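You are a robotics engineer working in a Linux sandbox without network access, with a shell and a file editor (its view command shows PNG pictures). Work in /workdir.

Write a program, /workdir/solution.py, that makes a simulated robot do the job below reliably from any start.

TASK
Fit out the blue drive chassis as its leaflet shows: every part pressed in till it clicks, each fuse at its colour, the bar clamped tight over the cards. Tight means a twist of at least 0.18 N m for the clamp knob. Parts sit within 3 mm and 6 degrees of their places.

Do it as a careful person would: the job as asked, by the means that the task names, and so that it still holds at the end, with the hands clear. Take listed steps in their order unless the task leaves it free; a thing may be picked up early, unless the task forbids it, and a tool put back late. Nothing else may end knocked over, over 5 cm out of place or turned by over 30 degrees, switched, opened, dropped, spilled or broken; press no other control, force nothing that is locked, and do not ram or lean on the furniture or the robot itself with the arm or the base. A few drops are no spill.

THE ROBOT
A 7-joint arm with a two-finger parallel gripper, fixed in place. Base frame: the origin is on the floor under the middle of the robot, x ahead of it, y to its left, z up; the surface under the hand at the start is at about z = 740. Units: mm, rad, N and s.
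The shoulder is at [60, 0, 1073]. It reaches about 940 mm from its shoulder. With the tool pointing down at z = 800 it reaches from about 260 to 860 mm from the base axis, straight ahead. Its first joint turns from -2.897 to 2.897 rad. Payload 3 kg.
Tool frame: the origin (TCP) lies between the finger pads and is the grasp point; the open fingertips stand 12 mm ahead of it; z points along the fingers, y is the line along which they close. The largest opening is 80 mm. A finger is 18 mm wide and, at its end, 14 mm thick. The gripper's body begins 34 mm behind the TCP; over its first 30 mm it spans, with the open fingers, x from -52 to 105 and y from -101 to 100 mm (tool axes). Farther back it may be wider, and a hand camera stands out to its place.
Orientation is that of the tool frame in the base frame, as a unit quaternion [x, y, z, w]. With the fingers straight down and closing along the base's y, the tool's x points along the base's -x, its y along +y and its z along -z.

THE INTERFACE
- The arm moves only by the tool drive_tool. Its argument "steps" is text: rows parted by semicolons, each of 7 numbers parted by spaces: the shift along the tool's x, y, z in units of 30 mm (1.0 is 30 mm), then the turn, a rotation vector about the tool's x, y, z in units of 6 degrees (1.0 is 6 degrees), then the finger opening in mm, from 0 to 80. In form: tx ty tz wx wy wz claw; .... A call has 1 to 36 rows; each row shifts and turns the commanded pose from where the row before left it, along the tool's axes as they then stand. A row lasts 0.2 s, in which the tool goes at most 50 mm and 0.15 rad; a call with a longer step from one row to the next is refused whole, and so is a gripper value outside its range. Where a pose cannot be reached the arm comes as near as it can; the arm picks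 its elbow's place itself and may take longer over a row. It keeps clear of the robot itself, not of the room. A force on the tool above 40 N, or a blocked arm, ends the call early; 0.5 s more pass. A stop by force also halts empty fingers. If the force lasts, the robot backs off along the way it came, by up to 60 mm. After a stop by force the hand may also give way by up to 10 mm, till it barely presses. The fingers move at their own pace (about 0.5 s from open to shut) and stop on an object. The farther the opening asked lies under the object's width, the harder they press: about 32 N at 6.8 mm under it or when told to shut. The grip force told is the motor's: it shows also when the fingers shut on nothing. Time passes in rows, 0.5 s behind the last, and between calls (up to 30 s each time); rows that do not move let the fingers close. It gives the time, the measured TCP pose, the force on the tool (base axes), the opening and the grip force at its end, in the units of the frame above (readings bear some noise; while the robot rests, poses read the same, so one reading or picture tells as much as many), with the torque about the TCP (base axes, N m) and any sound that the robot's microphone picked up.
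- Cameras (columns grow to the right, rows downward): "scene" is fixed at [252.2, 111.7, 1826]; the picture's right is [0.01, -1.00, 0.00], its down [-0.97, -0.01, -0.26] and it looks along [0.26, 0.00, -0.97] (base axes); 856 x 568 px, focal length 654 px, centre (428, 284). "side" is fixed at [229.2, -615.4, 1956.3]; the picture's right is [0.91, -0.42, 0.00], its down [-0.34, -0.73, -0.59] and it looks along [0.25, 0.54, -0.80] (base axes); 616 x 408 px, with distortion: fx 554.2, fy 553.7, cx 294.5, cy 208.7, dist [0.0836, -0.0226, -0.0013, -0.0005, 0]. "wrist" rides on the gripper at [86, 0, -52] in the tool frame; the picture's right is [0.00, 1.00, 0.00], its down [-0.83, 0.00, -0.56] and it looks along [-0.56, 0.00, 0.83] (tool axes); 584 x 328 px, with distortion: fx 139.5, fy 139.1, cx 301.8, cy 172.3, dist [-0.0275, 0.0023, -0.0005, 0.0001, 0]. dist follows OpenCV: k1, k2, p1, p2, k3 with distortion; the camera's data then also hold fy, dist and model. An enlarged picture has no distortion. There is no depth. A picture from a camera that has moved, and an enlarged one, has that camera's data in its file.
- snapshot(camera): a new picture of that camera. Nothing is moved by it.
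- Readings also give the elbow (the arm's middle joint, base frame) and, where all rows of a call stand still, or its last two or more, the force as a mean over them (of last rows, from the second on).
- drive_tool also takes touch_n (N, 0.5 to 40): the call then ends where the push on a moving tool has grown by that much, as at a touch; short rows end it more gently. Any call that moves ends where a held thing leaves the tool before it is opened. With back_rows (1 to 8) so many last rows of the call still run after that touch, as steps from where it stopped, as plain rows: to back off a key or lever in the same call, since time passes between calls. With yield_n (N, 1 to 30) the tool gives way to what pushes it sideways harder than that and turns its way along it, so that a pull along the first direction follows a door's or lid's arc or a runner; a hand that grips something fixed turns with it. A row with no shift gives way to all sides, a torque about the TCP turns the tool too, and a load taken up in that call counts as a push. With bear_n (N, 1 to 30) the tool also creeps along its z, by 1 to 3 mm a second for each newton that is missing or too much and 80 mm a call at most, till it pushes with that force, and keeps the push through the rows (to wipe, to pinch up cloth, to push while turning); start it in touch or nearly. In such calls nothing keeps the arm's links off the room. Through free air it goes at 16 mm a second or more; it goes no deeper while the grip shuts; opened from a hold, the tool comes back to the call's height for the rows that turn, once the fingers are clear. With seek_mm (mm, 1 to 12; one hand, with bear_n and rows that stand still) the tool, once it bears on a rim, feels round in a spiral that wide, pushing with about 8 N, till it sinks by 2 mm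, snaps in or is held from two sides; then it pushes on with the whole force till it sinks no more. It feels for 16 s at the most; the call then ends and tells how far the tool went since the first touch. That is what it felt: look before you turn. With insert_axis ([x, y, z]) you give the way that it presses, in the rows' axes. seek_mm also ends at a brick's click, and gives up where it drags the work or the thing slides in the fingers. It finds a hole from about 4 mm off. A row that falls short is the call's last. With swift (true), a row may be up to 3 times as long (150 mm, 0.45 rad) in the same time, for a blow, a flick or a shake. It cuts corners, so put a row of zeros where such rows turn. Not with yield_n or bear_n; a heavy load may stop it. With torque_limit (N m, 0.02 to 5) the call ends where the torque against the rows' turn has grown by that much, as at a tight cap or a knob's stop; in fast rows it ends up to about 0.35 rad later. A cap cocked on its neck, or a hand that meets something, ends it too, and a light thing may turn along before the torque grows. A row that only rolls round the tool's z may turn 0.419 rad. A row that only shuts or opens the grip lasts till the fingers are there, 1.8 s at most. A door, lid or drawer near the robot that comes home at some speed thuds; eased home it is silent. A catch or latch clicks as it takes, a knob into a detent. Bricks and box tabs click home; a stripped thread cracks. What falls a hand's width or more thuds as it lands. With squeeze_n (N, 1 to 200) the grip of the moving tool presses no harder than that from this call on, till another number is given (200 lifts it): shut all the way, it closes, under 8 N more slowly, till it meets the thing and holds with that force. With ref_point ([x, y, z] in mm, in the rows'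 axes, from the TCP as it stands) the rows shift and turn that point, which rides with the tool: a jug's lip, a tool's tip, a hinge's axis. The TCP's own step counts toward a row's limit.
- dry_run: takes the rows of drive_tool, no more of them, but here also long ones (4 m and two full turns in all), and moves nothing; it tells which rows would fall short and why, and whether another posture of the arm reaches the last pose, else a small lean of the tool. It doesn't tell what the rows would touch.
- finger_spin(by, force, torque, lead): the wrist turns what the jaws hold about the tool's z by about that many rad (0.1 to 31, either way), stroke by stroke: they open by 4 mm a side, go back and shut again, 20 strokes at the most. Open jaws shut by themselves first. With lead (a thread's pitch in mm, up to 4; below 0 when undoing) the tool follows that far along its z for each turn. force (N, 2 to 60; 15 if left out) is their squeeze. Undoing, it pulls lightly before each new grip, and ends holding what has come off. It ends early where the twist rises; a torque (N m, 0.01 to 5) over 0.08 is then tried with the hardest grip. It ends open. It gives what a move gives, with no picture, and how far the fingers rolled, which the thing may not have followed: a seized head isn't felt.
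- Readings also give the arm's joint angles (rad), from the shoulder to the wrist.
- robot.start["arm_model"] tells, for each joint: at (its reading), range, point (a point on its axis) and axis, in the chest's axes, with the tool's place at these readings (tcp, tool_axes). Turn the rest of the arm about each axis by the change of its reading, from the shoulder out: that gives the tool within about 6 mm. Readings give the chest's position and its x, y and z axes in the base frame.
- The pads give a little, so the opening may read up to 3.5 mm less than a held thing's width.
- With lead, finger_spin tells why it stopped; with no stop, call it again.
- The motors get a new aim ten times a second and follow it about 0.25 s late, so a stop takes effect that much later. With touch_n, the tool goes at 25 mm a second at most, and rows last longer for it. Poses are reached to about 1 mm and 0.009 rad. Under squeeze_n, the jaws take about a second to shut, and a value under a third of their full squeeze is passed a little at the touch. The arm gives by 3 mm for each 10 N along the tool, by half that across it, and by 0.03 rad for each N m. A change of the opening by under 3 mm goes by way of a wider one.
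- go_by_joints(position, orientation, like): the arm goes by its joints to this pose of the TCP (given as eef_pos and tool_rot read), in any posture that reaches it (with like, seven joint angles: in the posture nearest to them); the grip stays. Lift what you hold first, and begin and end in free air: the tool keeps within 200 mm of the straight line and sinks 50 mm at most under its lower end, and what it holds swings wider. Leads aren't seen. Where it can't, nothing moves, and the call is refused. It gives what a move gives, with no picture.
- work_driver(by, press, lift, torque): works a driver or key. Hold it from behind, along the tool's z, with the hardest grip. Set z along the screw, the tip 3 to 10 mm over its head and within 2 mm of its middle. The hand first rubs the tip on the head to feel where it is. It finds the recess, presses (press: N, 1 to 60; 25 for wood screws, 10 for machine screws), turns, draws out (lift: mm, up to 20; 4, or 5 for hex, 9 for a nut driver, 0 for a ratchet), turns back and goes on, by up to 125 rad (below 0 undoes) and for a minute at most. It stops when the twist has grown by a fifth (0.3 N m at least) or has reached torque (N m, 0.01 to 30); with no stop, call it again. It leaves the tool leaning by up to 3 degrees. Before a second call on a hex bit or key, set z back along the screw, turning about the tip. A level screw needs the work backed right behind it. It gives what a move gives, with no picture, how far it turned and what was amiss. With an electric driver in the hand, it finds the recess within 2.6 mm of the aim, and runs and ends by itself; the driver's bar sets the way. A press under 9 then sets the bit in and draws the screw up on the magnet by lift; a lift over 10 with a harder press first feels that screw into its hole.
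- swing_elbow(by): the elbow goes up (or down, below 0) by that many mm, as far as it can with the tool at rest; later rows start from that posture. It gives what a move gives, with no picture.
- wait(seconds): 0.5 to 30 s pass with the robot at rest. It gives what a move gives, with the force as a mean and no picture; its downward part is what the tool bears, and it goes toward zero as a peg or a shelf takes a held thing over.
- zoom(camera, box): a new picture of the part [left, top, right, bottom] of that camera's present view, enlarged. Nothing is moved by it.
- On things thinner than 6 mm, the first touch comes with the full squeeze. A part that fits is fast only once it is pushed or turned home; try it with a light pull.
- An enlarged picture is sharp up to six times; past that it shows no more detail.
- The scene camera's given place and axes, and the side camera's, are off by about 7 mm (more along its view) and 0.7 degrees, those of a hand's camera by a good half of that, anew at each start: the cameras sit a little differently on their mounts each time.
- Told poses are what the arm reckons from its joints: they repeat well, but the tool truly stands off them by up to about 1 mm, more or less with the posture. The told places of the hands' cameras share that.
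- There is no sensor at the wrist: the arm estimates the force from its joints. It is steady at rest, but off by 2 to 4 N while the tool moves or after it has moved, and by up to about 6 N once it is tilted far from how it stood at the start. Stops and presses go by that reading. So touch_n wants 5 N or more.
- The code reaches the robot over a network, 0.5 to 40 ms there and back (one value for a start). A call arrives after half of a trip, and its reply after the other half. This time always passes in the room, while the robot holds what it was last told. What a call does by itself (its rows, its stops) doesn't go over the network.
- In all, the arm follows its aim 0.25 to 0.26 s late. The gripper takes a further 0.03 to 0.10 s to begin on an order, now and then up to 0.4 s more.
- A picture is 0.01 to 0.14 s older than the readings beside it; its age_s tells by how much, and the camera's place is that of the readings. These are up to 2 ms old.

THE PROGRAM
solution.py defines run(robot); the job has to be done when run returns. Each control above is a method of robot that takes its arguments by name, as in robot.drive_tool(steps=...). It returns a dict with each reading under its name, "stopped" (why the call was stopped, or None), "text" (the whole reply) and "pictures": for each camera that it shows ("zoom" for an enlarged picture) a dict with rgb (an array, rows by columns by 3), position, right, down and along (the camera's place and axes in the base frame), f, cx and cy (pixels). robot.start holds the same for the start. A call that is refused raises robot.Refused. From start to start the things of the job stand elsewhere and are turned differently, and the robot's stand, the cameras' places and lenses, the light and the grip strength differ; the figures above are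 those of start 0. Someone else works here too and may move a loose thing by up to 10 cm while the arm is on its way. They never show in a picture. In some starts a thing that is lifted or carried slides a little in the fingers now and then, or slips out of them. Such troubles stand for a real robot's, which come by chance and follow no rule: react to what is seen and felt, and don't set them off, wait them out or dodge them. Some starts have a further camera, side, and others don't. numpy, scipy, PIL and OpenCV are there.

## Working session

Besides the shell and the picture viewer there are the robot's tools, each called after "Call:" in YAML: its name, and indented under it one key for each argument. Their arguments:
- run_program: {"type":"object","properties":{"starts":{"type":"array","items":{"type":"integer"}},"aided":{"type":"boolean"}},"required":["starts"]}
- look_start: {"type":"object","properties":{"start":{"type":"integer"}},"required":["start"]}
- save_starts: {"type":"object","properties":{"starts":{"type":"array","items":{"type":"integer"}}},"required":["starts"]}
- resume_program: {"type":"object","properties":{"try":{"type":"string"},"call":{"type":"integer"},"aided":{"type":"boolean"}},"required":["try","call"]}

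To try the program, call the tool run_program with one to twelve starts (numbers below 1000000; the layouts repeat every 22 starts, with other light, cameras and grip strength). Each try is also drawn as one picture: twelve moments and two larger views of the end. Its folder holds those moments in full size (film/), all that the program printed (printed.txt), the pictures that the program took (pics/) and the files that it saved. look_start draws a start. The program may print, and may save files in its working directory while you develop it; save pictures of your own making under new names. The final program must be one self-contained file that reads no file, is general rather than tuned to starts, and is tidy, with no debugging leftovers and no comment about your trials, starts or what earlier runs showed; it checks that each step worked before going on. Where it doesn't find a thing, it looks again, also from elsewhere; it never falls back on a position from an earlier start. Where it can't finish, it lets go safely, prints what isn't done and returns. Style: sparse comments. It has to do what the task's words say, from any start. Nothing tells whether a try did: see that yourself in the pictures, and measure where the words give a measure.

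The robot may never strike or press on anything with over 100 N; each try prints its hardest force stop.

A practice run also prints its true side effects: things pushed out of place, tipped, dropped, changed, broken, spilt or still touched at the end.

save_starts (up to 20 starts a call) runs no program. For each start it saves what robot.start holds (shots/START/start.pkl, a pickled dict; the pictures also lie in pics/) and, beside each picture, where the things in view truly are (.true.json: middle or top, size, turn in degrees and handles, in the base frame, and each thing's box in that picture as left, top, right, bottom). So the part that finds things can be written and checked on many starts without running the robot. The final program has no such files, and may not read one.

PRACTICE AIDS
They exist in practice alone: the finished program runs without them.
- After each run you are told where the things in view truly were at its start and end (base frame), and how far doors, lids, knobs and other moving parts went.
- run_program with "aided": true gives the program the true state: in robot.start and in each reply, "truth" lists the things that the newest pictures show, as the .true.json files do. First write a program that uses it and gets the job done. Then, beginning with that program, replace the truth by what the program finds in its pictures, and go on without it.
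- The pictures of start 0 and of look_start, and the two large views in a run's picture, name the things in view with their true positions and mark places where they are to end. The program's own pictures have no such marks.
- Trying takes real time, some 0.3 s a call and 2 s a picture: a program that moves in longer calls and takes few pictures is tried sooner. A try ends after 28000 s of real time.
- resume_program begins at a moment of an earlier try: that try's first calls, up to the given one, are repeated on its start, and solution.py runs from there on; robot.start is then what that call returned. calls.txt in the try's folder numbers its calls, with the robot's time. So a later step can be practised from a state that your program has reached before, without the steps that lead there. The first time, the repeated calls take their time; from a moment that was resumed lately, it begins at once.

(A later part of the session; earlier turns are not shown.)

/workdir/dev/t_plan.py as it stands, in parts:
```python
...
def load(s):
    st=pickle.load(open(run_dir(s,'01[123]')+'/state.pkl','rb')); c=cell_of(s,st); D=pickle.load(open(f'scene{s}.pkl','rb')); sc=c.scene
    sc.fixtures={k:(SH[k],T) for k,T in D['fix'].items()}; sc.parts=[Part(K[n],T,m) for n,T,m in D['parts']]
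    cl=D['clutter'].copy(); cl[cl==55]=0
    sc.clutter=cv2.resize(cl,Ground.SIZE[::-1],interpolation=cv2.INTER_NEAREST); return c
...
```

```bash
cd /workdir && cat src/60_cell.py && cat src/70_planner.py
```

```text
# ---------------------------------------------------------------- getting about and looking

class Cell:
    """The arm in its surroundings: safe ways and good views."""

    def __init__(self, robot):
        self.arm = Arm(robot)
        self.scene = Scene()
        self.load = None

    def can_hold(self, tool, ground, joints=None):
        """Joint angles at which the arm reaches the pose with its palm and links clear, or None."""
        joints = self.arm.linkage.solve(self.arm.frame @ tool, joints) if ground.clears_palm(tool) else None
        if joints is not None:
            back = inv(self.arm.frame)
            if all(ground.misses_ball(apply(back, centre), radius) for centre, radius in self.arm.linkage.balls(joints)):
                return joints
        return None

    def can_follow(self, path, ground):
        joints = self.arm.joints
        for tool in path:
            solved = self.can_hold(tool, ground, joints)
            if solved is None and norm((tool - self.arm.aim)[:3, 3]) > 60:
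                return False
            joints = joints if solved is None else solved
        return True

    def routes(self, target, ground, width):
        """Clear ways to the target, the lowest and straightest first: the rows up, and the rest."""
        arm, start = self.arm, self.arm.aim
        load = None if self.load is None else apply(inv(self.load.grasp), self.load.kind.skin)
        lowest, yaw = min(start[2, 3], target[2, 3]), arm.linkage.yaw_between(arm.joints, arm.frame @ start, arm.frame @ target)
        for detour, level in product((None, -40, -160), np.arange(lowest, max(lowest + 1, 360), 20)):
            first, last = (shift(z=max(0, level - T[2, 3])) @ T for T in (start, target))
            corners = [first, *(shift(min(0, detour - T[0, 3])) @ T for T in (first, last) if detour), last]
            legs = list(zip(corners, corners[1:], (0, yaw, 0) if detour else (yaw,)))
            swept = [T for a, b, about in legs for T in between(a, b, 20, 8, about)]
            if ground.hand_room(np.array([first] + swept), width, load).min() >= 12:
                cross = [T for a, b, about in legs for T in between(a, b, about=about)]
                sink = [last] + between(last, target, 30) if level > target[2, 3] + 1 else []
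                yield between(start, first) if level > start[2, 3] + 1 else [], cross + sink

    def travel(self, target, opening=None):
        """Goes to the target, by way of free air if the shoulder has to be turned back."""
        self.cross(target, opening)
        if abs(self.arm.joints[2]) > 1.3:
            note("mirrored")  #dbg
            self.cross(shift(-140, 0, 290) @ turn(Z, bearing(target)[1]) @ DOWN)
            self.arm.turn_shoulder()
            self.cross(target)

    def cross(self, target, opening=None):
        """Rises, crosses clear of everything and comes down to the target."""
        arm, ground = self.arm, self.scene.ground()
        opening = arm.opening if opening is None else opening
        fallback = None
        for rise, rest in islice(self.routes(target, ground, opening if self.load is None else arm.width), 0, None, 4):
            if self.can_follow((rise + rest)[::-2][::-1], ground):
                break
            fallback = fallback or (rise, rest)
        else:
            if fallback is None or self.can_hold(target, ground) is None:
                raise Trouble("there was no free way to a place")
            rise, rest = fallback
            note("fallback route")  #dbg
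        if opening != arm.opening:
            self.follow(rise)
            rise, arm.opening = [], opening
        self.follow(rise + rise[-1:] + rest + [target] * 2)
        if 4 < arm.miss(target) < 20:
            arm.aim = arm.tool
            self.follow(between(arm.aim, target) + [target] * 2)
        if arm.miss(target) > 8:
            arm.aim = arm.tool
            raise Trouble("the arm fell short of a place")
        arm.raise_elbow()

    def follow(self, path):
        stopped = self.arm.drive(path)
        self.check_load()
        if stopped:
            raise Trouble(f"the arm was {stopped}")
        self.arm.resync()

    def holds(self):
        return self.load is not None and self.arm.width > min(self.load.kind.size) - 4

    def check_load(self):
        if self.load is not None and not self.holds():
            raise Trouble(f"the {self.load.kind.name} slipped out of the fingers")

    def camera_pose(self, eye, rotation):
        tool = rotation.copy()
        tool[:3, 3] = eye - tool[:3, :3] @ self.arm.mount[:3, 3]
        return tool

    def viewpoints(self, point, distance, earlier, yaws):
        """Tool poses from which the hand camera sees the point, the best first."""
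        ground, options = self.scene.ground(), []
        here, (_, yaw_now) = self.arm.aim[:3, 3], bearing(self.arm.aim)
        backs = np.array([(x, y, np.sin(elevation)) for elevation, count in ((1.54, 1), (1.26, 8), (1, 12), (.77, 12))
                          for x, y in ring(0, 0, np.cos(elevation), count)])
        for back, share in zip(backs, self.scene.in_sight(point + distance * backs, point)):
            novelty = min([.6] + [norm(swing(back, unit(eye - point))) for eye in earlier])
            cost = -150 * share - 230 * novelty - 29 * np.arcsin(back[2])
            for yaw in yaws:
                upright = turn(Z, yaw) @ DOWN
                tilt = swing(upright[:3, :3] @ (-.31, 0, .95), -back)
                tilt *= max(0, 1 - .36 / norm(tilt))
                tool = self.camera_pose(point + distance * back, spin(tilt) @ upright)
                options.append((cost + 60 * norm(tilt) + .1 * abs(yaw - yaw_now) + .03 * norm(tool[:3, 3] - here), tool))
        for _, tool in sorted(options, key=lambda option: option[0]):
            if ground.hand_room(tool[None], 80)[0] >= 12 and self.can_hold(tool, ground) is not None:
                yield tool

    def look(self, point, distance=230, zoom=4, earlier=(), yaws=range(-90, 151, 30)):
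        """A picture of the point, from another side than the earlier eyes."""
        for _, tool in zip(range(4), self.viewpoints(point, distance, earlier, yaws)):
            with suppress(Trouble):
                self.travel(tool, 80)
                self.scene.pictures.append(self.arm.photograph(point, zoom))
                return self.scene.pictures[-1]
        return None

    def views(self, point, count=3, distance=230, zoom=4):
        """Close pictures of a point from several sides; takes those that are missing."""
        tried = []
        while len(tried) <= count:
            found = self.scene.views(point, count, 95 * zoom / distance)
            picture = len(found) < count and self.look(point, distance, zoom, tried + [p.eye for p in found])
            if not picture:
                break
            tried.append(picture.eye)
        return self.scene.views(point, count)

    def find_chassis(self):
        """Finds the chassis and calibrates the hand camera on it."""
        arm = self.arm
        level = grid(-200, 1100, -1100, 1100, 6, 755)
        pictures = [Picture(data) for data in arm.robot.start["pictures"].values()]
        _, rough = max((spot_chassis(p, level, range(-90, 91, 5)) for p in pictures), key=lambda match: match[0])
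        arm.set_frame(rough @ shift(z=-15), arm.lens)
        views = [((-190, 0, 330), 0, 0 * X, 2.5), ((-70, -200, 250), 90, 0 * X, 4), ((-140, -80, 230), 0, 25 * X, 4),
                 ((-210, 0, 210), 0, -25 * Y, 4), ((-140, 80, 230), 0, -25 * X, 4), ((-100, 160, 250), -70, 0 * X, 4)]
        pictures, pads = [], apply(inv(arm.mount), 9 * X)
        for eye, yaw, tilt, zoom in views:
            try:
                self.travel(self.camera_pose(eye, spin(np.radians(tilt)) @ turn(Z, yaw) @ DOWN), 80)
            except Trouble:
                continue
            picture = arm.photograph((-20, eye[1] / 6, 20), zoom)
            found = np.eye(4)
            if not pictures:
                score, found = spot_chassis(picture, grid(-250, 250, -300, 300, 2.5, 15), range(-12, 13))
                note("chassis", score, untwist(found))  #dbg
                found = found @ shift(z=-15)
            found = slide_onto(CHASSIS, found, picture, 12)
            found, _ = fit(CHASSIS, found, [picture], (5, 5, 5, .01, .01, .03), (4, 3, 2, 1.5))
            note("view", untwist(found) * (1, 1, 1, 57, 57, 57), support(CHASSIS, found, picture).mean())  #dbg
            picture.T = inv(found) @ picture.T
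            pictures.append(picture)
            arm.set_frame(*calibrate(pictures, arm.frame, arm.lens, pads))
        if len(pictures) < 4 or agreement(CHASSIS, [np.eye(4)] * len(pictures), pictures) < .3:
            raise Trouble("the chassis was not found")
        arm.grip(20)
        aside = finger_offset(arm.photograph(arm.tool[:3, 3], 2.6), arm.width)
        arm.set_frame(*calibrate(pictures, arm.frame, arm.lens @ shift(-aside), pads, pinned=True))
        note("frame", untwist(arm.frame) * (1, 1, 1, 57.3, 57.3, 57.3), "lens", untwist(arm.lens) * (1, 1, 1, 57, 57, 57), "aside", aside)  #dbg
        self.scene.pictures = pictures


# ---------------------------------------------------------------- choosing grasps and places

STEEPEST, DETOUR, KNOB_OPENING = 56, 9., 37
PROUD = {BLOCK: 7.5, KNOB: 5.5}


@dataclass
class Grasps:
    """Tool poses in a part's frame, the width that each must span, and the risk in each."""
    poses: np.ndarray
    widths: np.ndarray
    risks: np.ndarray

    def __getitem__(self, which):
        return Grasps(self.poses[which], self.widths[which], self.risks[which])

    def thinned(self):
        """The indices of a few of the best grasps from each direction."""
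        families = {}
        for i in np.argsort(self.risks):
            families.setdefault(tuple(self.poses[i, :3, :3].round(2).ravel()), []).append(i)
        return np.array([i for members in families.values() for i in members[:7:3]][:600])


def fouls_hand(kind, span, grasps):
    across, along, ahead = np.moveaxis(apply(inv(grasps), kind.skin[::2]), -1, 0)
    fingers = (abs(across) < 10) & (abs(along) > span / 2 + .5) & (ahead < 13)
    return (fingers | (abs(across) < 25) & (ahead < -30)).any(1)


@lru_cache(None)
def grasps_of(kind):
    """All the ways to have both pads on the body and nothing else against the hand."""
    pad = grid(-8, 9, -5, 11, 1).reshape(-1, 3)[:, (0, 2, 1)]
    offsets = np.array([shift(x, 0, z) for x in range(-10, 11, 2) for z in range(-22, 3)])
    holds = np.concatenate([turn(Y, angle) @ DOWN @ offsets for angle in range(-180, 180, 5)])
    x, _, z = np.moveaxis(apply(holds, pad).astype(np.float32), -1, 0)
    (length, width, height), overall = kind.size, -kind.shape.corners[:, 2].min()
    sides = [(shift(*kind.middle), 9 if kind.round else length, height, width, 0)]
    if not kind.round and kind is not BAR:
        sides.append((shift(*kind.middle) @ turn(Z, 90), width, height, length, 2.5))
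    if kind in SMALL_PARTS and not kind.round:
        sides.append((shift(z=-overall / 2) @ turn(X, 90), length, width, overall, 5))
    rows = []
    for side, (frame, breadth, depth, span, risk) in enumerate(sides):
        touching = (abs(x) <= breadth / 2) & (abs(z) <= depth / 2)
        area = touching.sum(1) + 1e-3
        risks = risk + 2 * np.maximum(min(200, .9 * area.max()) / area - 1, 0)
        risks += .2 * abs((x * touching).sum(1) / area) + .02 * abs(holds[:, 0, 3])
        firm = (area > 35) & ((side < 2) | (np.hypot(abs(x) - 5, z).min(1) < .8))
        poses, risks = frame @ holds[firm], risks[firm]
        clear = ~in_batches(partial(fouls_hand, kind, span), poses)
        rows += [(turn(Z, yaw) @ poses[clear] @ turn(Z, roll), np.full(clear.sum(), span), risks[clear])
                 for yaw in range(0, 180 if kind.round else 1, 36) for roll in (0, 180)]
    return Grasps(*(np.concatenate(column) for column in zip(*rows)))


def spans(part, tools):
    """How wide the fingers have to be to pass the body."""
    x, y, z = np.moveaxis(apply(inv(tools) @ part.T, part.kind.shape.solids[0].skin(5)), -1, 0)
    return 2 * (abs(y) * ((abs(x) < 12) & (z < 15))).max(-1)


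def steepness(tools):
    return 180 - lean(tools)


def approach(tool):
    """The way up and out of a grasp, between the pads."""
    return unit(Z - tool[2, 1] * tool[:3, 1])


@dataclass
class Plan:
    """Place is the part's pose where it is let go; pick is the tool's pose where it is taken."""
    cost: float
    index: int
    place: np.ndarray
    home: bool
    grasp: np.ndarray = None
    pick: np.ndarray = None
    span: float = 0.
    opening: float = 0.


class Planner:
    """Finds the safest way to a seat: straight there, or by way of a rest for a better grasp."""

    def __init__(self, cell):
        self.cell, self.scene = cell, cell.scene
        self.least = {}

    def hazard(self, ground, tools, openings, care=1.):
        """For each tool pose, the risk of touching something or falling short, and the fingers' spare room."""
        slack = self.cell.arm.linkage.slack(self.cell.arm.frame @ tools)
        room, risk = np.full(len(tools), -1), np.full(len(tools), np.inf)
        for opening in np.unique(openings.round()):
            same = (openings.round() == opening) & (slack > 3)
            room[same] = ground.finger_room(tools[same], opening)
        palm = ground.palm_room(tools[room >= 0])
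        risk[room >= 0] = np.where(palm < 1, np.inf, np.interp(palm, Ground.MARGINS, (0, 12, 6, 3, 1.2, .4, 0)))
        risk += care * np.interp(room, Ground.MARGINS, (7, 4, 2, 1.2, .5, .2, 0)) + np.interp(slack, (3, 10, 30), (4, 1, 0))
        return risk, room

    def free_spots(self, ground, near):
        room = cv2.distanceTransform((ground.height < 1).astype(np.uint8), cv2.DIST_L2, 3)
        points = grid(-330, -140, -300, 300, 10).reshape(-1, 3)
        merit = np.minimum(room.take(ground.cells(points)), 110) - .06 * norm(points - near, axis=1)
        for _ in range(3):
            spot = points[merit.argmax()]
            merit[norm(points - spot, axis=1) < 70] = -np.inf
            yield spot

    def holders(self, part):
        """Empty places that keep a part upright, as poses of its body's bottom."""
        tray, rack = self.scene.place_of("tray"), self.scene.place_of("rack")
        places = []
        if part.kind in FUSES and tray is not None:
            places = [tray @ shift(x, y, TRAY_TOP) for x, y in TRAY_POCKETS]
        if part.kind in CARDS and rack is not None:
            places = [rack @ shift(0, k * RACK_PITCH, RACK_CARD_TOP - part.kind.size[2]) for k in range(-2, 3)]
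        others = [solid for other in self.scene.parts if other is not part for solid in other.solids]
        return [T for T in places if all(solid.outside(T[:3, 3]) > 12 for solid in others)]

    def rests(self, part, ground):
        """Poses in which to set a part down for another grasp, and what each costs."""
        kind, rests = part.kind, []
        for holder, yaw in product(self.holders(part), (0, 180)):
            for angle in (0, 5, -5, 9, -9, 13, -13) if kind in FUSES else (0,):
                T = holder @ turn(Z, yaw) @ shift(z=.08 * abs(angle)) @ turn(X, angle) @ shift(z=kind.size[2])
                rests.append((T, DETOUR + (angle / 8) ** 2))
        ways = [(Z, 1 if kind.steady else 5, kind.steady), (-Z, 6, 0)]
        ways += [(up, 3.5, 12) for up in (Y, -Y)] + [(up, 4, 6) for up in (X, -X)]
        spots = list(self.free_spots(ground, part.middle))
        for up, detours, slack in [] if kind in CARDS and rests else ways:
            leans = [(X, 0)] + [(axis, share * slack) for axis in (X, Y) for share in (-1, -.5, .5, 1) if slack]
            for axis, angle in leans:
                T = turn(axis, angle) @ upright_on(up) @ shift(*-kind.middle)
                T = shift(z=-apply(T, kind.shape.corners)[:, 2].min()) @ T
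                cost = detours * DETOUR + 2.5 * (angle / (slack or 1)) ** 2
                rests += [(shift(*spot) @ turn(Z, yaw) @ T, cost + .3 * rank)
                          for rank, spot in enumerate(spots) for yaw in range(0, 360, 30)]
        return (np.array(column) for column in zip(*rests))

    def can_right(self, kind, T, ground):
        """Whether the hand would have room for the steep grasp that stands the part up from this pose."""
        tool = shift(*apply(T, kind.middle) * (1, 1, 0) + 17 * Z) @ turn(Z, heading(T[:3, 2])) @ turn(Y, 46) @ DOWN
        return abs(T[2, 2]) > .8 or (ground.hand_room(shift(z=6) @ tool[None], 40)[0] >= 3
                                     and self.cell.can_hold(tool, ground) is not None)

    def pair(self, kind, grasps, places, costs, ground, home, usable, bound=99.):
        """The best of the grasps with the best of the places, if they cost less than the bound."""
        raised = shift(z=PROUD.get(kind, 4.) if home else 0) @ places
        tilts = np.degrees(np.arccos(np.clip(-places[:, 2, :3] @ grasps.poses[:, :3, 2].T, -1, 1)))
        i, j = np.nonzero(tilts < STEEPEST)
        palms = apply(grasps.poses, PALM.corners[:40])
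        above = np.einsum("nk,npk->np", raised[i, 2, :3], palms[j]).min(1) + raised[i, 2, 3] > 1
        i, j = i[above], j[above]
        floors = costs[i] + grasps.risks[j] + (tilts[i, j] / (10 if home else 35)) ** 2
        order, best = np.argsort(floors)[:30000], None
        for first in range(0, len(order), 600):
            batch = order[first:first + 600]
            if floors[batch[0]] > bound:
                break
            tools = raised[i[batch]] @ grasps.poses[j[batch]]
            totals = floors[batch] + self.hazard(ground, tools, grasps.widths[j[batch]] + 2.4, .4 if home else 1)[0]
            totals += abs(np.arctan2(tools[:, 1, 0], -tools[:, 0, 0])) / (1 if home else 7)
            for k in np.argsort(totals)[:60]:
                place, index = places[i[batch[k]]], j[batch[k]]
                if totals[k] < bound and usable(index) and self.cell.can_hold(tools[k], ground) is not None:
                    if self.can_right(kind, place, ground):
                        best, bound = Plan(totals[k], index, place, home, grasps.poses[index]), totals[k]
        return best

    def homeward(self, kind, seat, grasps, ground, usable):
        """The best way into the seat; its cost is counted from that of the ideal grasp."""
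        period = 36 if kind.round else 180 if kind.symmetric else 360
        seats = np.array([seat @ turn(Z, yaw) for yaw in range(0, 360, period)])
        key = seat.tobytes()
        if key not in self.least:
            ideal = self.pair(kind, grasps_of(kind), seats[:1], np.zeros(1), ground, True, lambda index: True)
            self.least[key] = ideal.cost if ideal else 0
        return self.pair(kind, grasps, seats, np.full(len(seats), -self.least[key]), ground, True, usable)

    def place(self, part, seat, grasps, usable=lambda index: True):
        """The best of the grasps, and where to let go with it."""
        ground = self.scene.ground(part)
        plan = None if seat is None else self.homeward(part.kind, seat, grasps, ground, usable)
        if plan is None or plan.cost > DETOUR + grasps.risks.min():
            few = grasps.thinned()
            detour = self.pair(part.kind, grasps[few], *self.rests(part, ground), ground, False,
                               lambda index: usable(few[index]), plan.cost if plan else 99)
            if detour:
                plan, detour.index = detour, few[detour.index]
        return plan

    def stroke(self, knob, seat):
        """The hold on a knob at the start of a stroke, as upright as reach allows, and the stroke's angle."""
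        ground, yaws = self.scene.ground(knob), np.arange(150, -151, -6)
        for tilt in (0, 12, 20, 28, 36):
            level = 6 * np.cos(np.radians(tilt)) + 9 * np.sin(np.radians(tilt)) - 13
            holds = np.array([shift(z=level) @ turn(Z, yaw) @ turn(Y, -tilt) @ DOWN @ shift(z=-6) for yaw in yaws])
            risks, _ = self.hazard(ground, seat @ holds, np.full(len(yaws), KNOB_OPENING))
            joints = [self.cell.can_hold(tool, ground) for tool in shift(z=24) @ seat @ holds]
            risks += [np.inf if angles is None or abs(angles[6]) > 2.6 else .3 * abs(angles[6]) for angles in joints]
            for sweep in (156, 120, 96):
                worst = np.lib.stride_tricks.sliding_window_view(risks, sweep // 6 + 1).max(1)
                if worst.min() < 9:
                    note("stroke plan", tilt, sweep, yaws[worst.argmin()], worst.min())  #dbg
                    return holds[worst.argmin()], sweep
        raise Trouble("a knob was out of reach for turning")

    def plan(self, part, seat, turns=(0,), shunned=()):
        """How to take a part and where to let it go. The closing fingers may level it, or turn it by these angles."""
        ground = self.scene.ground(part)
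        up = np.eye(3)[abs(part.T[2, :3]).argmax()]
        levelling = swing(part.T[:3, :3] @ up * np.sign(part.T[2, :3] @ up), Z)
        if part.kind in FUSES and self.scene.in_tray(part) and norm(levelling) > .17:
            # Set fully upright, a fuse that has sunk into a pocket would be wedged there.
            levelling = .07 * unit(levelling)
        rows = []
        for nudge in [np.radians(angle) * Z for angle in turns] + [levelling] * int(norm(levelling) > .03):
            nudged, grasps = shift(*part.middle) @ spin(nudge) @ shift(*-part.middle) @ part.T, grasps_of(part.kind)
            grasps = grasps[grasps.poses[:, :3, 2] @ nudged[2, :3] < -np.cos(np.radians(STEEPEST))]
            grasps = grasps[ground.under(apply(nudged @ grasps.poses, 12 * Z)) < apply(nudged @ grasps.poses, 12 * Z)[:, 2]]
            tools = nudged @ grasps.poses
            widths = in_batches(partial(spans, part), tools) if nudge.any() else grasps.widths
            risks, room = self.hazard(ground, tools, widths + 3)
            risks += grasps.risks + (steepness(tools) / 35) ** 2 + 12 * norm(nudge) + 15 * abs(tools[:, 2, 1])
            for tool in shunned:
                risks += 8 * (abs(tools - tool)[:, :3, :3].max((1, 2)) < .2) * (norm((tools - tool)[:, :3, 3], axis=1) < 12)
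            columns = grasps.poses, grasps.widths, risks, tools, widths + 3 + np.clip(room, 0, 9)
            rows.append([column[np.isfinite(risks)] for column in columns])
        *columns, tools, openings = (np.concatenate(column) for column in zip(*rows))

        @lru_cache(None)
        def usable(i):
            way_in = np.array([shift(*approach(tools[i]) * back) @ tools[i] for back in (6, 15, 30)])
            return ground.finger_room(way_in, openings[i]).min() >= 0 and self.cell.can_hold(tools[i], ground) is not None

        plan = self.place(part, seat, Grasps(*columns), usable) if len(tools) else None
        if plan:
            plan.pick, plan.span, plan.opening = tools[plan.index], columns[1][plan.index], openings[plan.index]
        return plan
```

```bash
cd /workdir && cat src/65_finder.py && cat src/45_ground.py && cat dev/x_rock.py && ls runs
```

```text
# ---------------------------------------------------------------- keeping track of the parts

class Finder:
    """Keeps the scene's list of parts true."""
    SURVEY = ((-240, 310), (-240, 90), (-240, -130), (-240, -350), (-60, -390), (110, -360),
              (80, -170), (-60, -170), (-60, 180), (-50, 360), (90, 250))
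    SURE, LIKELY, OWN_SIDE = .62, .4, -410

    def __init__(self, cell):
        self.cell, self.scene = cell, cell.scene

    def survey(self):
        for x, y in self.SURVEY:
            self.cell.look(np.array([x, y, 0.]), 390, 2.4, yaws=[0])
        return list(self.scene.pictures)

    def take_stock(self):
        scene = self.scene
        overview = self.survey()
        scene.find_fixtures()
        self.find_cards()
        scene.clutter = clutter_map(overview, scene.solids(), scene.clutter)
        if self.find_bar():
            scene.fixtures["rests"] = (RESTS, scene.parts[-1].T)
        self.search(SMALL_PARTS)
        scene.clutter = clutter_map(overview, scene.solids(), scene.clutter)

    def missing(self, kind):
        return sum(wanted is kind for wanted, _ in SEATS) - sum(part.kind is kind for part in self.scene.parts)

    def add(self, part):
        note("found", part.kind.name, part.middle, "up", part.T[2, :3], "yaw", heading(part.T[:3, 0]), "merit", part.merit)  #dbg
        self.scene.parts.append(part)
        return part

    def find_cards(self):
        """Finds the cards, which lean a little in their slots, and the rack by them."""
        rack, foot = self.scene.spot_rack(), shift(z=-76)
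        slots = [shift(0, k * RACK_PITCH, RACK_CARD_TOP) for k in range(-2, 3)]
        views = self.cell.views(apply(rack, 60 * Z), 3, 280, 3)
        cards = [Part(AXIS_CARD, rack @ slot) for slot in slots]
        for reach in (7, 2):
            for i, slot in enumerate(slots):
                others = RACK.placed(rack) + [solid for card in cards if card is not cards[i] for solid in card.solids]
                top = apply(rack @ slot, -5 * Z)[None]
                kind = max(CARDS, key=lambda kind: sum(p.read(p.mask(kind.colours[0]), top)[0] for p in views))
                guesses = [slide_onto(kind.shape, rack @ slot @ foot @ turn(X, angle) @ inv(foot), picture, reach, others)
                           for angle in (-2.2, 2.2) for picture in views]
                tries = [refine(kind, T, views, others, (1.5, 1.5, .7, .02, .01, .03), (2, 1.2, .8)) for T in guesses]
                cards[i] = max(tries + [cards[i]], key=lambda card: card.merit)
            off = np.median([untwist(inv(rack @ slot @ foot) @ card.T @ foot) for card, slot in zip(cards, slots)], 0)
            rack = rack @ twist(off * (1, 1, 0, 0, 0, 1))
        self.scene.fixtures["rack"] = (RACK, rack)
        self.accept(cards, .2)

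    def find_bar(self):
        scene, area = self.scene, grid(-420, 280, -520, 440, 2)
        for level in (20, 8):
            T = spot_flat(BAR.shape, level, scene.pictures, area, range(0, 180, 2))
            T, _ = fit(BAR.shape, T, scene.pictures, (5, 5, 6, .03, .04, .03), (4, 3, 2, 1.5), scene.solids())
            if self.confirm(Part(BAR, T)):
                return True
        return False

    def confirm(self, guess):
        """Adds a part that stands about where it was thought to."""
        views = self.cell.views(guess.middle, 3, *((270, 2.6) if guess.kind is BAR else ()))
        part = views and refine(guess.kind, guess.T, views, self.scene.around(guess.middle))
        note("confirm", guess.kind.name, guess.middle, part and part.merit)  #dbg
        return part and part.merit > (self.SURE if part.kind in SMALL_PARTS else self.LIKELY) and self.add(part)

    def examine(self, point, kinds):
        """The part that best explains close pictures of a point."""
        scene, best = self.scene, None
        for count in (3, 5):
            views = self.cell.views(point, count)
            if not views:
                break
            tries = [locate(kind, point, views, scene.around(point), scene.floors(kind, point)) for kind in kinds]
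            tries += [(refine(best.kind, best.T, views, scene.around(point)), 0)] if best else []
            for part, _ in tries:
                part.merit -= .08 * np.clip(scene.overlap(part) - 2, 0, 6)
            best, lead = max(tries, key=lambda found: found[0].merit)
            note("examine", point, [(p.kind.name, round(p.merit, 2), round(l, 2)) for p, l in tries], [v.number for v in views])  #dbg
            if best.merit < .2 or best.merit > self.SURE and lead > .03:
                break
            point = best.middle
        return best

    def search(self, kinds, near=None):
        """Examines the spots of the right colours until no part of these kinds is missing."""
        for colour in dict.fromkeys(kind.colours[0] for kind in kinds):
            rivals = [kind for kind in SMALL_PARTS + CARDS if kind.colours[0] == colour]
            wanted, reserve = [kind for kind in kinds if kind in rivals], []
            spots = self.scene.candidates(colour, near)[:sum(map(self.missing, rivals)) + 5]
            note("spots", colour, [p.round().astype(int).tolist() for p in spots])  #dbg
            for point in spots:
                if any(map(self.missing, wanted)) and self.is_new(point):
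                    part = self.examine(point, rivals)
                    if part and part.merit > self.SURE:
                        self.accept([part])
                    elif part and part.merit > self.LIKELY and part.middle[1] > self.OWN_SIDE:
                        reserve.append(part)
                    else:
                        self.scene.blanks.append(point)
            self.accept(sorted(reserve, key=lambda part: -part.merit))

    def is_new(self, point):
        return all(part.solids[0].outside(point) > 2 for part in self.scene.parts)

    def accept(self, parts, least=0.):
        for part in parts:
            if part and part.merit > least and self.missing(part.kind) and self.is_new(part.middle):
                self.add(part)

    def refresh(self, kind, seat):
        """Looks again at the parts in doubt, in the seat for lost ones, and all over if none of the kind is at hand."""
        scene = self.scene
        for part in scene.loose():
            if part.doubted:
                self.find_again(part)
        lost = [other for other in SMALL_PARTS if self.missing(other)]
        if lost and kind in CLICKING:
            self.accept([self.examine(apply(seat, kind.middle), lost)], self.LIKELY)
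        if not scene.loose(kind):
            scene.pictures = []
            overview = self.survey()
            self.find(kind)
            scene.clutter = clutter_map(overview, scene.solids(), scene.clutter)

    def find_again(self, part):
        """Looks for a part where it was last known, then round about."""
        kind, point = part.kind, part.middle
        self.scene.parts.remove(part)
        missing = self.missing(kind)
        if (part.merit or kind is BAR) and self.confirm(part):
            return
        found = kind is not BAR and self.examine(point, [kind])
        self.accept([found], self.SURE)
        if self.missing(kind) == missing:
            eyes = []
            for _ in range(4):
                picture = self.cell.look(point * (1, 1, 0), 340, 1.9, eyes)
                eyes += [picture.eye] if picture else []
            self.find(kind, point)
            self.accept([found], self.LIKELY)

    def find(self, kind, near=None):
        if kind is BAR:
            self.find_bar()
        else:
            self.search([kind], near)


# ---------------------------------------------------------------- free room

BATCH = 1000


def in_batches(function, poses):
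    """The function's results for many poses, a few at a time to spare memory."""
    return np.concatenate([function(poses[first:first + BATCH]) for first in range(0, max(len(poses), 1), BATCH)])


class Ground:
    """A height map of what stands on the table, one cell to the mm, with widened copies."""
    CORNER, SIZE = np.array([-520, -720]), (960, 1360)
    MARGINS = (0, 1, 2, 3, 5, 8, 12)

    def __init__(self, solids, clutter=None):
        self.height = np.zeros(self.SIZE, np.float32) if clutter is None else clutter.copy()
        for solid in solids:
            self.raise_to(solid)

    def raise_to(self, solid):
        low = np.maximum(np.floor(solid.corners.min(0)[:2] - self.CORNER), 0).astype(int)
        high = np.minimum(np.ceil(solid.corners.max(0)[:2] - self.CORNER) + 1, self.SIZE).astype(int)
        if (high <= low).any():
            return
        x, y = np.ogrid[low[0]:high[0], low[1]:high[1]]
        top, bottom = np.inf, -np.inf
        for (nx, ny, nz), offset in zip(solid.normals, solid.offsets):
            level = (offset + .01 - nx * (x + self.CORNER[0]) - ny * (y + self.CORNER[1])) / (nz or 1e-9)
            top, bottom = (np.minimum(top, level), bottom) if nz >= 0 else (top, np.maximum(bottom, level))
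        window = self.height[low[0]:high[0], low[1]:high[1]]
        np.maximum(window, np.where(top >= bottom, top, 0), out=window, casting="unsafe")

    @cached_property
    def widened(self):
        maps, current = {0: self.height}, self.height
        for radius in range(1, self.MARGINS[-1] + 1):
            form = cv2.MORPH_RECT if radius % 5 in (2, 4) else cv2.MORPH_CROSS
            current = cv2.dilate(current, cv2.getStructuringElement(form, (3, 3)))
            if radius in self.MARGINS:
                maps[radius] = current
        return maps

    def cells(self, points):
        index = np.clip((points[..., :2] - self.CORNER + .5).astype(int), 0, np.subtract(self.SIZE, 1))
        return index[..., 0] * self.SIZE[1] + index[..., 1]

    def under(self, points, margin=0):
        return (self.widened[margin] if margin else self.height).take(self.cells(points))

    def room(self, tools, skin, headroom):
        """For each pose, the widest margin that the skin's points keep; -1 where they touch."""
        if len(tools) > BATCH:
            return in_batches(lambda some: self.room(some, skin, headroom), tools)
        points = apply(tools, skin)
        cells, levels = self.cells(points), points[..., 2]
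        room, clear = np.full(len(points), -1), np.arange(len(points))
        for margin in self.MARGINS:
            gaps = levels[clear] - self.widened[margin].take(cells[clear])
            clear = clear[gaps.min(-1) >= headroom(margin)]
            room[clear] = margin
        return room

    def finger_room(self, tools, opening):
        return self.room(tools, finger_skin(round(opening)), lambda margin: .6)

    def palm_room(self, tools):
        return self.room(tools, palm_skin(16), lambda margin: margin)

    def clears_palm(self, tool):
        """A finer check of one pose, which does not miss thin things such as the studs."""
        points = apply(tool, palm_skin(3))
        return (points[:, 2] - self.under(points, 1)).min() > 1

    def hand_room(self, tools, opening, load=None):
        points = np.vstack([palm_skin(16), finger_skin(round(opening))] + ([] if load is None else [load]))
        return self.room(tools, points, lambda margin: margin)

    def misses_ball(self, centre, radius):
        points = grid(-radius, radius, -radius, radius, 8).reshape(-1, 3) + centre
        spare = radius ** 2 - ((points - centre) ** 2).sum(1)
        return (self.under(points, 5) < centre[2] - np.sqrt(np.maximum(spare, 0)))[spare > 0].all()


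@lru_cache(None)
def finger_skin(opening):
    solids = finger_shape(opening).solids
    return np.concatenate([solid.skin(step) for solid, step in zip(solids, (4.5, 9) * 2)])


@lru_cache(None)
def palm_skin(step):
    points = np.concatenate([solid.skin(step) for solid in PALM.solids[:-1]] + [PALM.solids[-1].skin(16)])
    return points[(np.array([solid.outside(points) for solid in PALM.solids]) > -1).all(0)]




def run(robot):
    st = pickle.load(open('/workdir/runs/024_start61/state.pkl', 'rb'))
    now = robot.start
    robot.start = pickle.load(open('/workdir/shots/17/start.pkl', 'rb'))
    job = Job(robot); arm, sc = job.arm, job.scene
    arm.reading = now; arm.aim = arm.tool; arm.opening = 0
    arm.mount = st['mount']
    arm.set_frame(st['frame'], st['lens'])
    sc.clutter[:] = 0
    sc.fixtures['tray'] = (TRAY, shift(-27, -262.6, -.3))
    sc.parts = [Part(k, T, 1, True) for k, T in SEATS[:7]]
    sc.parts += [Part(BLOCK, shift(-162, -292, 28) @ turn(Z, 34), 1), Part(BAR, shift(-145, -20, 20) @ turn(Z, 94), 1), Part(BLOCK, shift(-61, -170, 28) @ turn(Z, 34), 1)]
    part = Part(FUSES[2], shift(-122.5, -218.3, 28.94 + 10.75) @ turn(Z, -.5))
    sc.parts.append(part)
    part.grasp = inv(part.T) @ arm.tool
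    job.cell.load, job.hand.origin = part, arm.tool
    try:
        note("clarity", job.hand.lift(part))
    except Trouble as t: print(t)
    sc.parts.remove(part)
    p = job.finder.examine(part.middle + (10, 0, 0), [part.kind])
    note(p.middle, p.T[2, :3], lean(p.T), p.merit)
    print("\n".join(l[:130] for l in LOG))
003_start11
004_start11
005_start0
006_start0
007_start0
008_start0
009_start0
010_start0
010_start1
011_start12
011_start20
012_start0
012_start1
012_start2
012_start3
012_start4
012_start5
012_start6
012_start7
012_start8
012_start9
013_start10
013_start11
013_start13
013_start14
013_start15
013_start16
013_start17
013_start18
013_start19
013_start21
014_start0
015_start10
015_start2
015_start6
015_start8
016_start9
017_start9
018_start1
018_start9
019_start27
019_start34
019_start42
020_start42
021_start22
021_start25
021_start26
022_start35
022_start36
022_start38
022_start47
023_start36
024_start57
024_start58
024_start60
024_start61
025_start61
026_start61
027_start61
028_start61
029_start61
```

```bash
cd /workdir && ls shots | tr '\n' ' ' && python3 - <<'E'
import json,glob
for s in (17,):
    for f in glob.glob(f'shots/{s}/**/*scene*.true.json', recursive=True):
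        d=json.load(open(f))
        for t in (d if isinstance(d,list) else d.get('things',d)):
            print(s,t)
E
ls runs/013_start17 runs/029_start61; tail -5 runs/013_start17/printed.txt; cat runs/029_start61/printed.txt | cut -c1-200
```

```text
0 1 10 11 12 13 14 15 16 17 18 19 2 20 21 22 23 24 25 26 27 28 29 3 30 31 32 33 34 35 36 37 38 39 4 5 6 7 8 9 17 {'name': 'retaining bar', 'centre': [564.0, 55.0, 756.0], 'size': [248.0, 20.0, 8.0], 'yaw': -86.0, 'tilt': 0, 'foot_top_z': [752.0, 760.0], 'box': [330, 249, 439, 291]}
17 {'name': 'main card', 'centre': [623.0, 345.0, 788.0], 'size': [12.0, 76.0, 84.0], 'yaw': -88.0, 'tilt': 2, 'foot_top_z': [746.0, 830.0], 'box': [261, 176, 281, 215]}
17 {'name': 'axis card', 'centre': [620.0, 403.0, 788.0], 'size': [17.0, 76.0, 84.0], 'yaw': -88.0, 'tilt': 2, 'foot_top_z': [746.0, 830.0], 'box': [235, 167, 256, 207]}
17 {'name': 'axis card', 'centre': [625.0, 283.0, 788.0], 'size': [17.0, 76.0, 84.0], 'yaw': -88.0, 'tilt': 2, 'foot_top_z': [746.0, 830.0], 'box': [287, 184, 307, 223]}
17 {'name': 'axis card', 'centre': [622.0, 373.0, 788.0], 'size': [17.0, 76.0, 84.0], 'yaw': -88.0, 'tilt': 2, 'foot_top_z': [746.0, 830.0], 'box': [248, 171, 268, 211]}
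17 {'name': 'axis card', 'centre': [624.0, 313.0, 788.0], 'size': [17.0, 76.0, 84.0], 'yaw': -88.0, 'tilt': 2, 'foot_top_z': [746.0, 830.0], 'box': [274, 180, 294, 219]}
17 {'name': 'yellow fuse', 'centre': [610.0, -190.0, 763.0], 'size': [9.0, 29.0, 32.0], 'yaw': -90.0, 'tilt': 0, 'foot_top_z': [747.0, 779.0], 'box': [493, 282, 502, 298]}
17 {'name': 'green fuse', 'centre': [553.0, -317.0, 744.0], 'size': [9.0, 29.0, 32.0], 'yaw': -155.0, 'tilt': 90, 'foot_top_z': [740.0, 749.0], 'box': [536, 330, 551, 346]}
17 {'name': 'orange fuse', 'centre': [586.0, -145.0, 764.0], 'size': [9.0, 29.0, 32.0], 'yaw': 90.0, 'tilt': 0, 'foot_top_z': [748.0, 780.0], 'box': [470, 285, 479, 300]}
17 {'name': 'relay', 'centre': [426.0, -217.0, 758.0], 'size': [28.0, 28.0, 36.0], 'yaw': -103.0, 'tilt': 0, 'foot_top_z': [740.0, 775.0], 'box': [470, 366, 489, 385]}
17 {'name': 'relay', 'centre': [843.0, -228.0, 754.0], 'size': [28.0, 28.0, 36.0], 'yaw': -94.0, 'tilt': 90, 'foot_top_z': [740.0, 768.0], 'box': [539, 193, 557, 214]}
17 {'name': 'terminal block', 'centre': [648.0, -95.0, 754.0], 'size': [13.0, 31.0, 28.0], 'yaw': -56.0, 'tilt': 0, 'foot_top_z': [740.0, 768.0], 'box': [457, 252, 467, 268]}
17 {'name': 'terminal block', 'centre': [807.0, -92.0, 754.0], 'size': [13.0, 31.0, 28.0], 'yaw': -163.0, 'tilt': 0, 'foot_top_z': [740.0, 768.0], 'box': [478, 192, 493, 202]}
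17 {'name': 'terminal block', 'centre': [547.0, -217.0, 754.0], 'size': [13.0, 31.0, 28.0], 'yaw': 124.0, 'tilt': 0, 'foot_top_z': [740.0, 768.0], 'box': [494, 314, 504, 330]}
17 {'name': 'terminal block', 'centre': [479.0, 67.0, 754.0], 'size': [13.0, 31.0, 28.0], 'yaw': -136.0, 'tilt': 0, 'foot_top_z': [740.0, 768.0], 'box': [356, 297, 372, 309]}
17 {'name': 'clamp knob', 'centre': [747.0, 300.0, 748.0], 'size': [29.0, 29.0, 17.0], 'yaw': 79.0, 'tilt': 0, 'foot_top_z': [740.0, 757.0], 'box': [311, 156, 324, 170]}
runs/013_start17:
calls.txt
film
film.png
log.txt
pics
printed.txt
solution.py
state.pkl

runs/029_start61:
calls.txt
film
film.png
pics
printed.txt
solution.py
t 117.62312602996826 5.523656226 29
the orange fuse did not come free
514.5 [-122.77 -217.9    58.04] tilt [ 0.32 -4.9 ] yaw -0.5 err [-0.53  0.7  -0.5 ] F [-0.8, 2.1, -4.5] Tz -0.23 w 8.2 38.2 q [-0.
515.4 [-122.47 -217.9    58.24] tilt [ 0.21 -5.24] yaw -0.4 err [-0.23  0.7  -0.3 ] F [0.2, 0.7, -4.1] Tz -0.25 w 8.2 38.0 q [-0.1
# in hand 0 orange fuse [ 0.01 -0.07 -0.03 -0.14 -0.72  0.  ] merit 0.74 moved 0.38
# tray 0.69 0.2
518.2 [-122.13 -218.6    37.24] tilt [-0.25 -5.7 ] yaw -0.5 err [ 0.1 -0.   0.7] F [-1.6, 3.1, 1.3] Tz -0.11 w 8.2 37.9 q [-0.173,
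519.1 [-122.03 -218.9    36.04] tilt [ 0.21 -5.13] yaw -0.4 err [ 0.2 -0.3 -0.5] F [-0.2, 1.3, 0.3] Tz -0.05 w 11.3 0.0 q [-0.176,
520.6 [-121.77 -218.7    62.04] tilt [ 0.21 -5.13] yaw -0.4 err [ 0.46  0.01 -0.05] F [-1.3, 0.8, -0.2] Tz -0.19 w 11.3 0.0 q [-0.
# sight 1 orange fuse [-0.14  0.06  0.01  0.24  0.23 -0.24] 83 0.93
# [(array([12, 12, 12, 12, 12, 12, 12, 12, 12, 12,  5]), array([12])), (array([12, 12, 12, 12, 12, 12, 12, 12, 12, 12,  5]), array
521.5 [-122.2  -218.4    81.84] tilt [ 0.21 -5.13] yaw -0.4 err [ 0.03  0.31 -0.25] F [0.5, 0.8, 0.0] Tz -0.25 w 11.3 0.0 q [-0.15
525.4 [-122.39 -219.4    70.84] tilt [ 0.   -0.25] yaw 89.0 err [-0.16 -1.08 -0.57] F [0.8, 2.0, -0.8] Tz 0.01 w 37.4 0.1 q [-0.44
527.3 [-122.74 -218.6    40.84] tilt [ 0.   -0.25] yaw 89.0 err [-0.46  0.1  -0.37] F [-0.2, 0.7, 0.1] Tz -0.07 w 37.4 0.0 q [-0.4
528.4 [-122.44 -218.6    40.94] tilt [ 0.   -0.25] yaw 89.0 err [-0.16  0.1  -0.27] F [0.2, 0.2, -0.3] Tz -0.12 w 28.1 37.6 q [-0.
531.1 [-109.35 -218.21   45.06] tilt [ 0.32 29.16] yaw 89.1 err [-0.3   0.31 -0.54] F [-0.4, 3.1, -0.5] Tz 0.27 w 28.9 38.2 q [-0.
532.3 [-109.15 -218.31   45.16] tilt [ 0.24 29.75] yaw 89.1 err [-0.1   0.21 -0.44] F [0.2, 1.7, -0.2] Tz 0.08 w 37.1 0.1 q [-0.32
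533.6 [ -96.48 -218.52   67.28] tilt [ 0.24 29.75] yaw 89.1 err [0.07 0.19 0.03] F [0.4, 1.3, -0.3] Tz -0.14 w 37.1 0.1 q [-0.321,
# [(array([12, 12, 12, 12, 12, 12, 12, 12, 12, 12, 12, 12, 12, 12, 12]), array([12])), (array([12, 12, 12, 12, 12, 12, 12, 12, 12,
534.3 [ -96.71 -218.52   86.28] tilt [ 0.24 29.75] yaw 89.1 err [-0.16  0.19 -0.97] F [-0.6, 1.5, -1.3] Tz -0.14 w 37.1 0.1 q [-0.
537.0 [-119.38 -218.5    67.65] tilt [ -0.25 -19.87] yaw 89.0 err [ 0.04 -0.14 -0.47] F [0.0, 1.8, -0.1] Tz -0.26 w 49.9 0.1 q [-0
538.9 [-119.64 -219.     38.45] tilt [ -0.41 -19.87] yaw 89.0 err [-0.23 -0.59  0.5 ] F [-0.6, 1.0, 1.0] Tz -0.26 w 49.9 0.1 q [-0
540.5 [-119.34 -218.8    38.95] tilt [ -0.41 -19.87] yaw 89.0 err [ 0.07 -0.39  1.  ] F [-0.3, 1.1, 4.2] Tz -0.3 w 35.1 37.5 q [-0
544.0 [-104.55 -218.81   46.27] tilt [-0.   21.76] yaw 89.2 err [-0.95 -0.21  5.33] F [-7.2, 1.3, 13.8] Tz -0.14 w 28.1 32.6 q [-0
546.0 [-104.85 -218.71   46.47] tilt [ 0.03 21.6 ] yaw 89.0 err [-1.25 -0.11  5.53] F [-1.1, 0.6, -0.3] Tz -0.06 w 49.9 0.0 q [-0.
547.3 [ -93.68 -218.62   64.09] tilt [-0.  21.6] yaw 89.2 err [ 0.56  0.12 -0.04] F [-1.4, 1.1, -0.6] Tz -0.17 w 49.9 0.1 q [-0.25
549.1 [-104.72 -131.32  206.28] tilt [-0.24 -0.17] yaw 90.0 err [-0.28  0.07 -0.15] F [-0.9, 2.7, 0.6] Tz -0.26 w 80.0 0.0 q [-0.2
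550.8 [-111.96 -256.02  169.66] tilt [-0.24 -0.17] yaw 89.8 err [-0.44 -0.35 -0.42] F [-0.2, 1.5, -0.3] Tz -0.23 w 80.0 0.1 q [-0.
553.6 [-160.6  -175.68  169.99] tilt [-0.08 -0.23] yaw 29.9 err [ 0.38 -0.05 -0.08] F [-0.7, 1.1, -1.3] Tz -0.08 w 80.0 0.1 q [-0.
# examine [-112.42 -218.3    29.66] [('orange fuse', np.float64(0.89), np.float64(0.27))] [4, 6, 5]
# [-111.63 -216.38   33.2 ] [ 0.44 -0.01  0.9 ] 26.27 0.89
```

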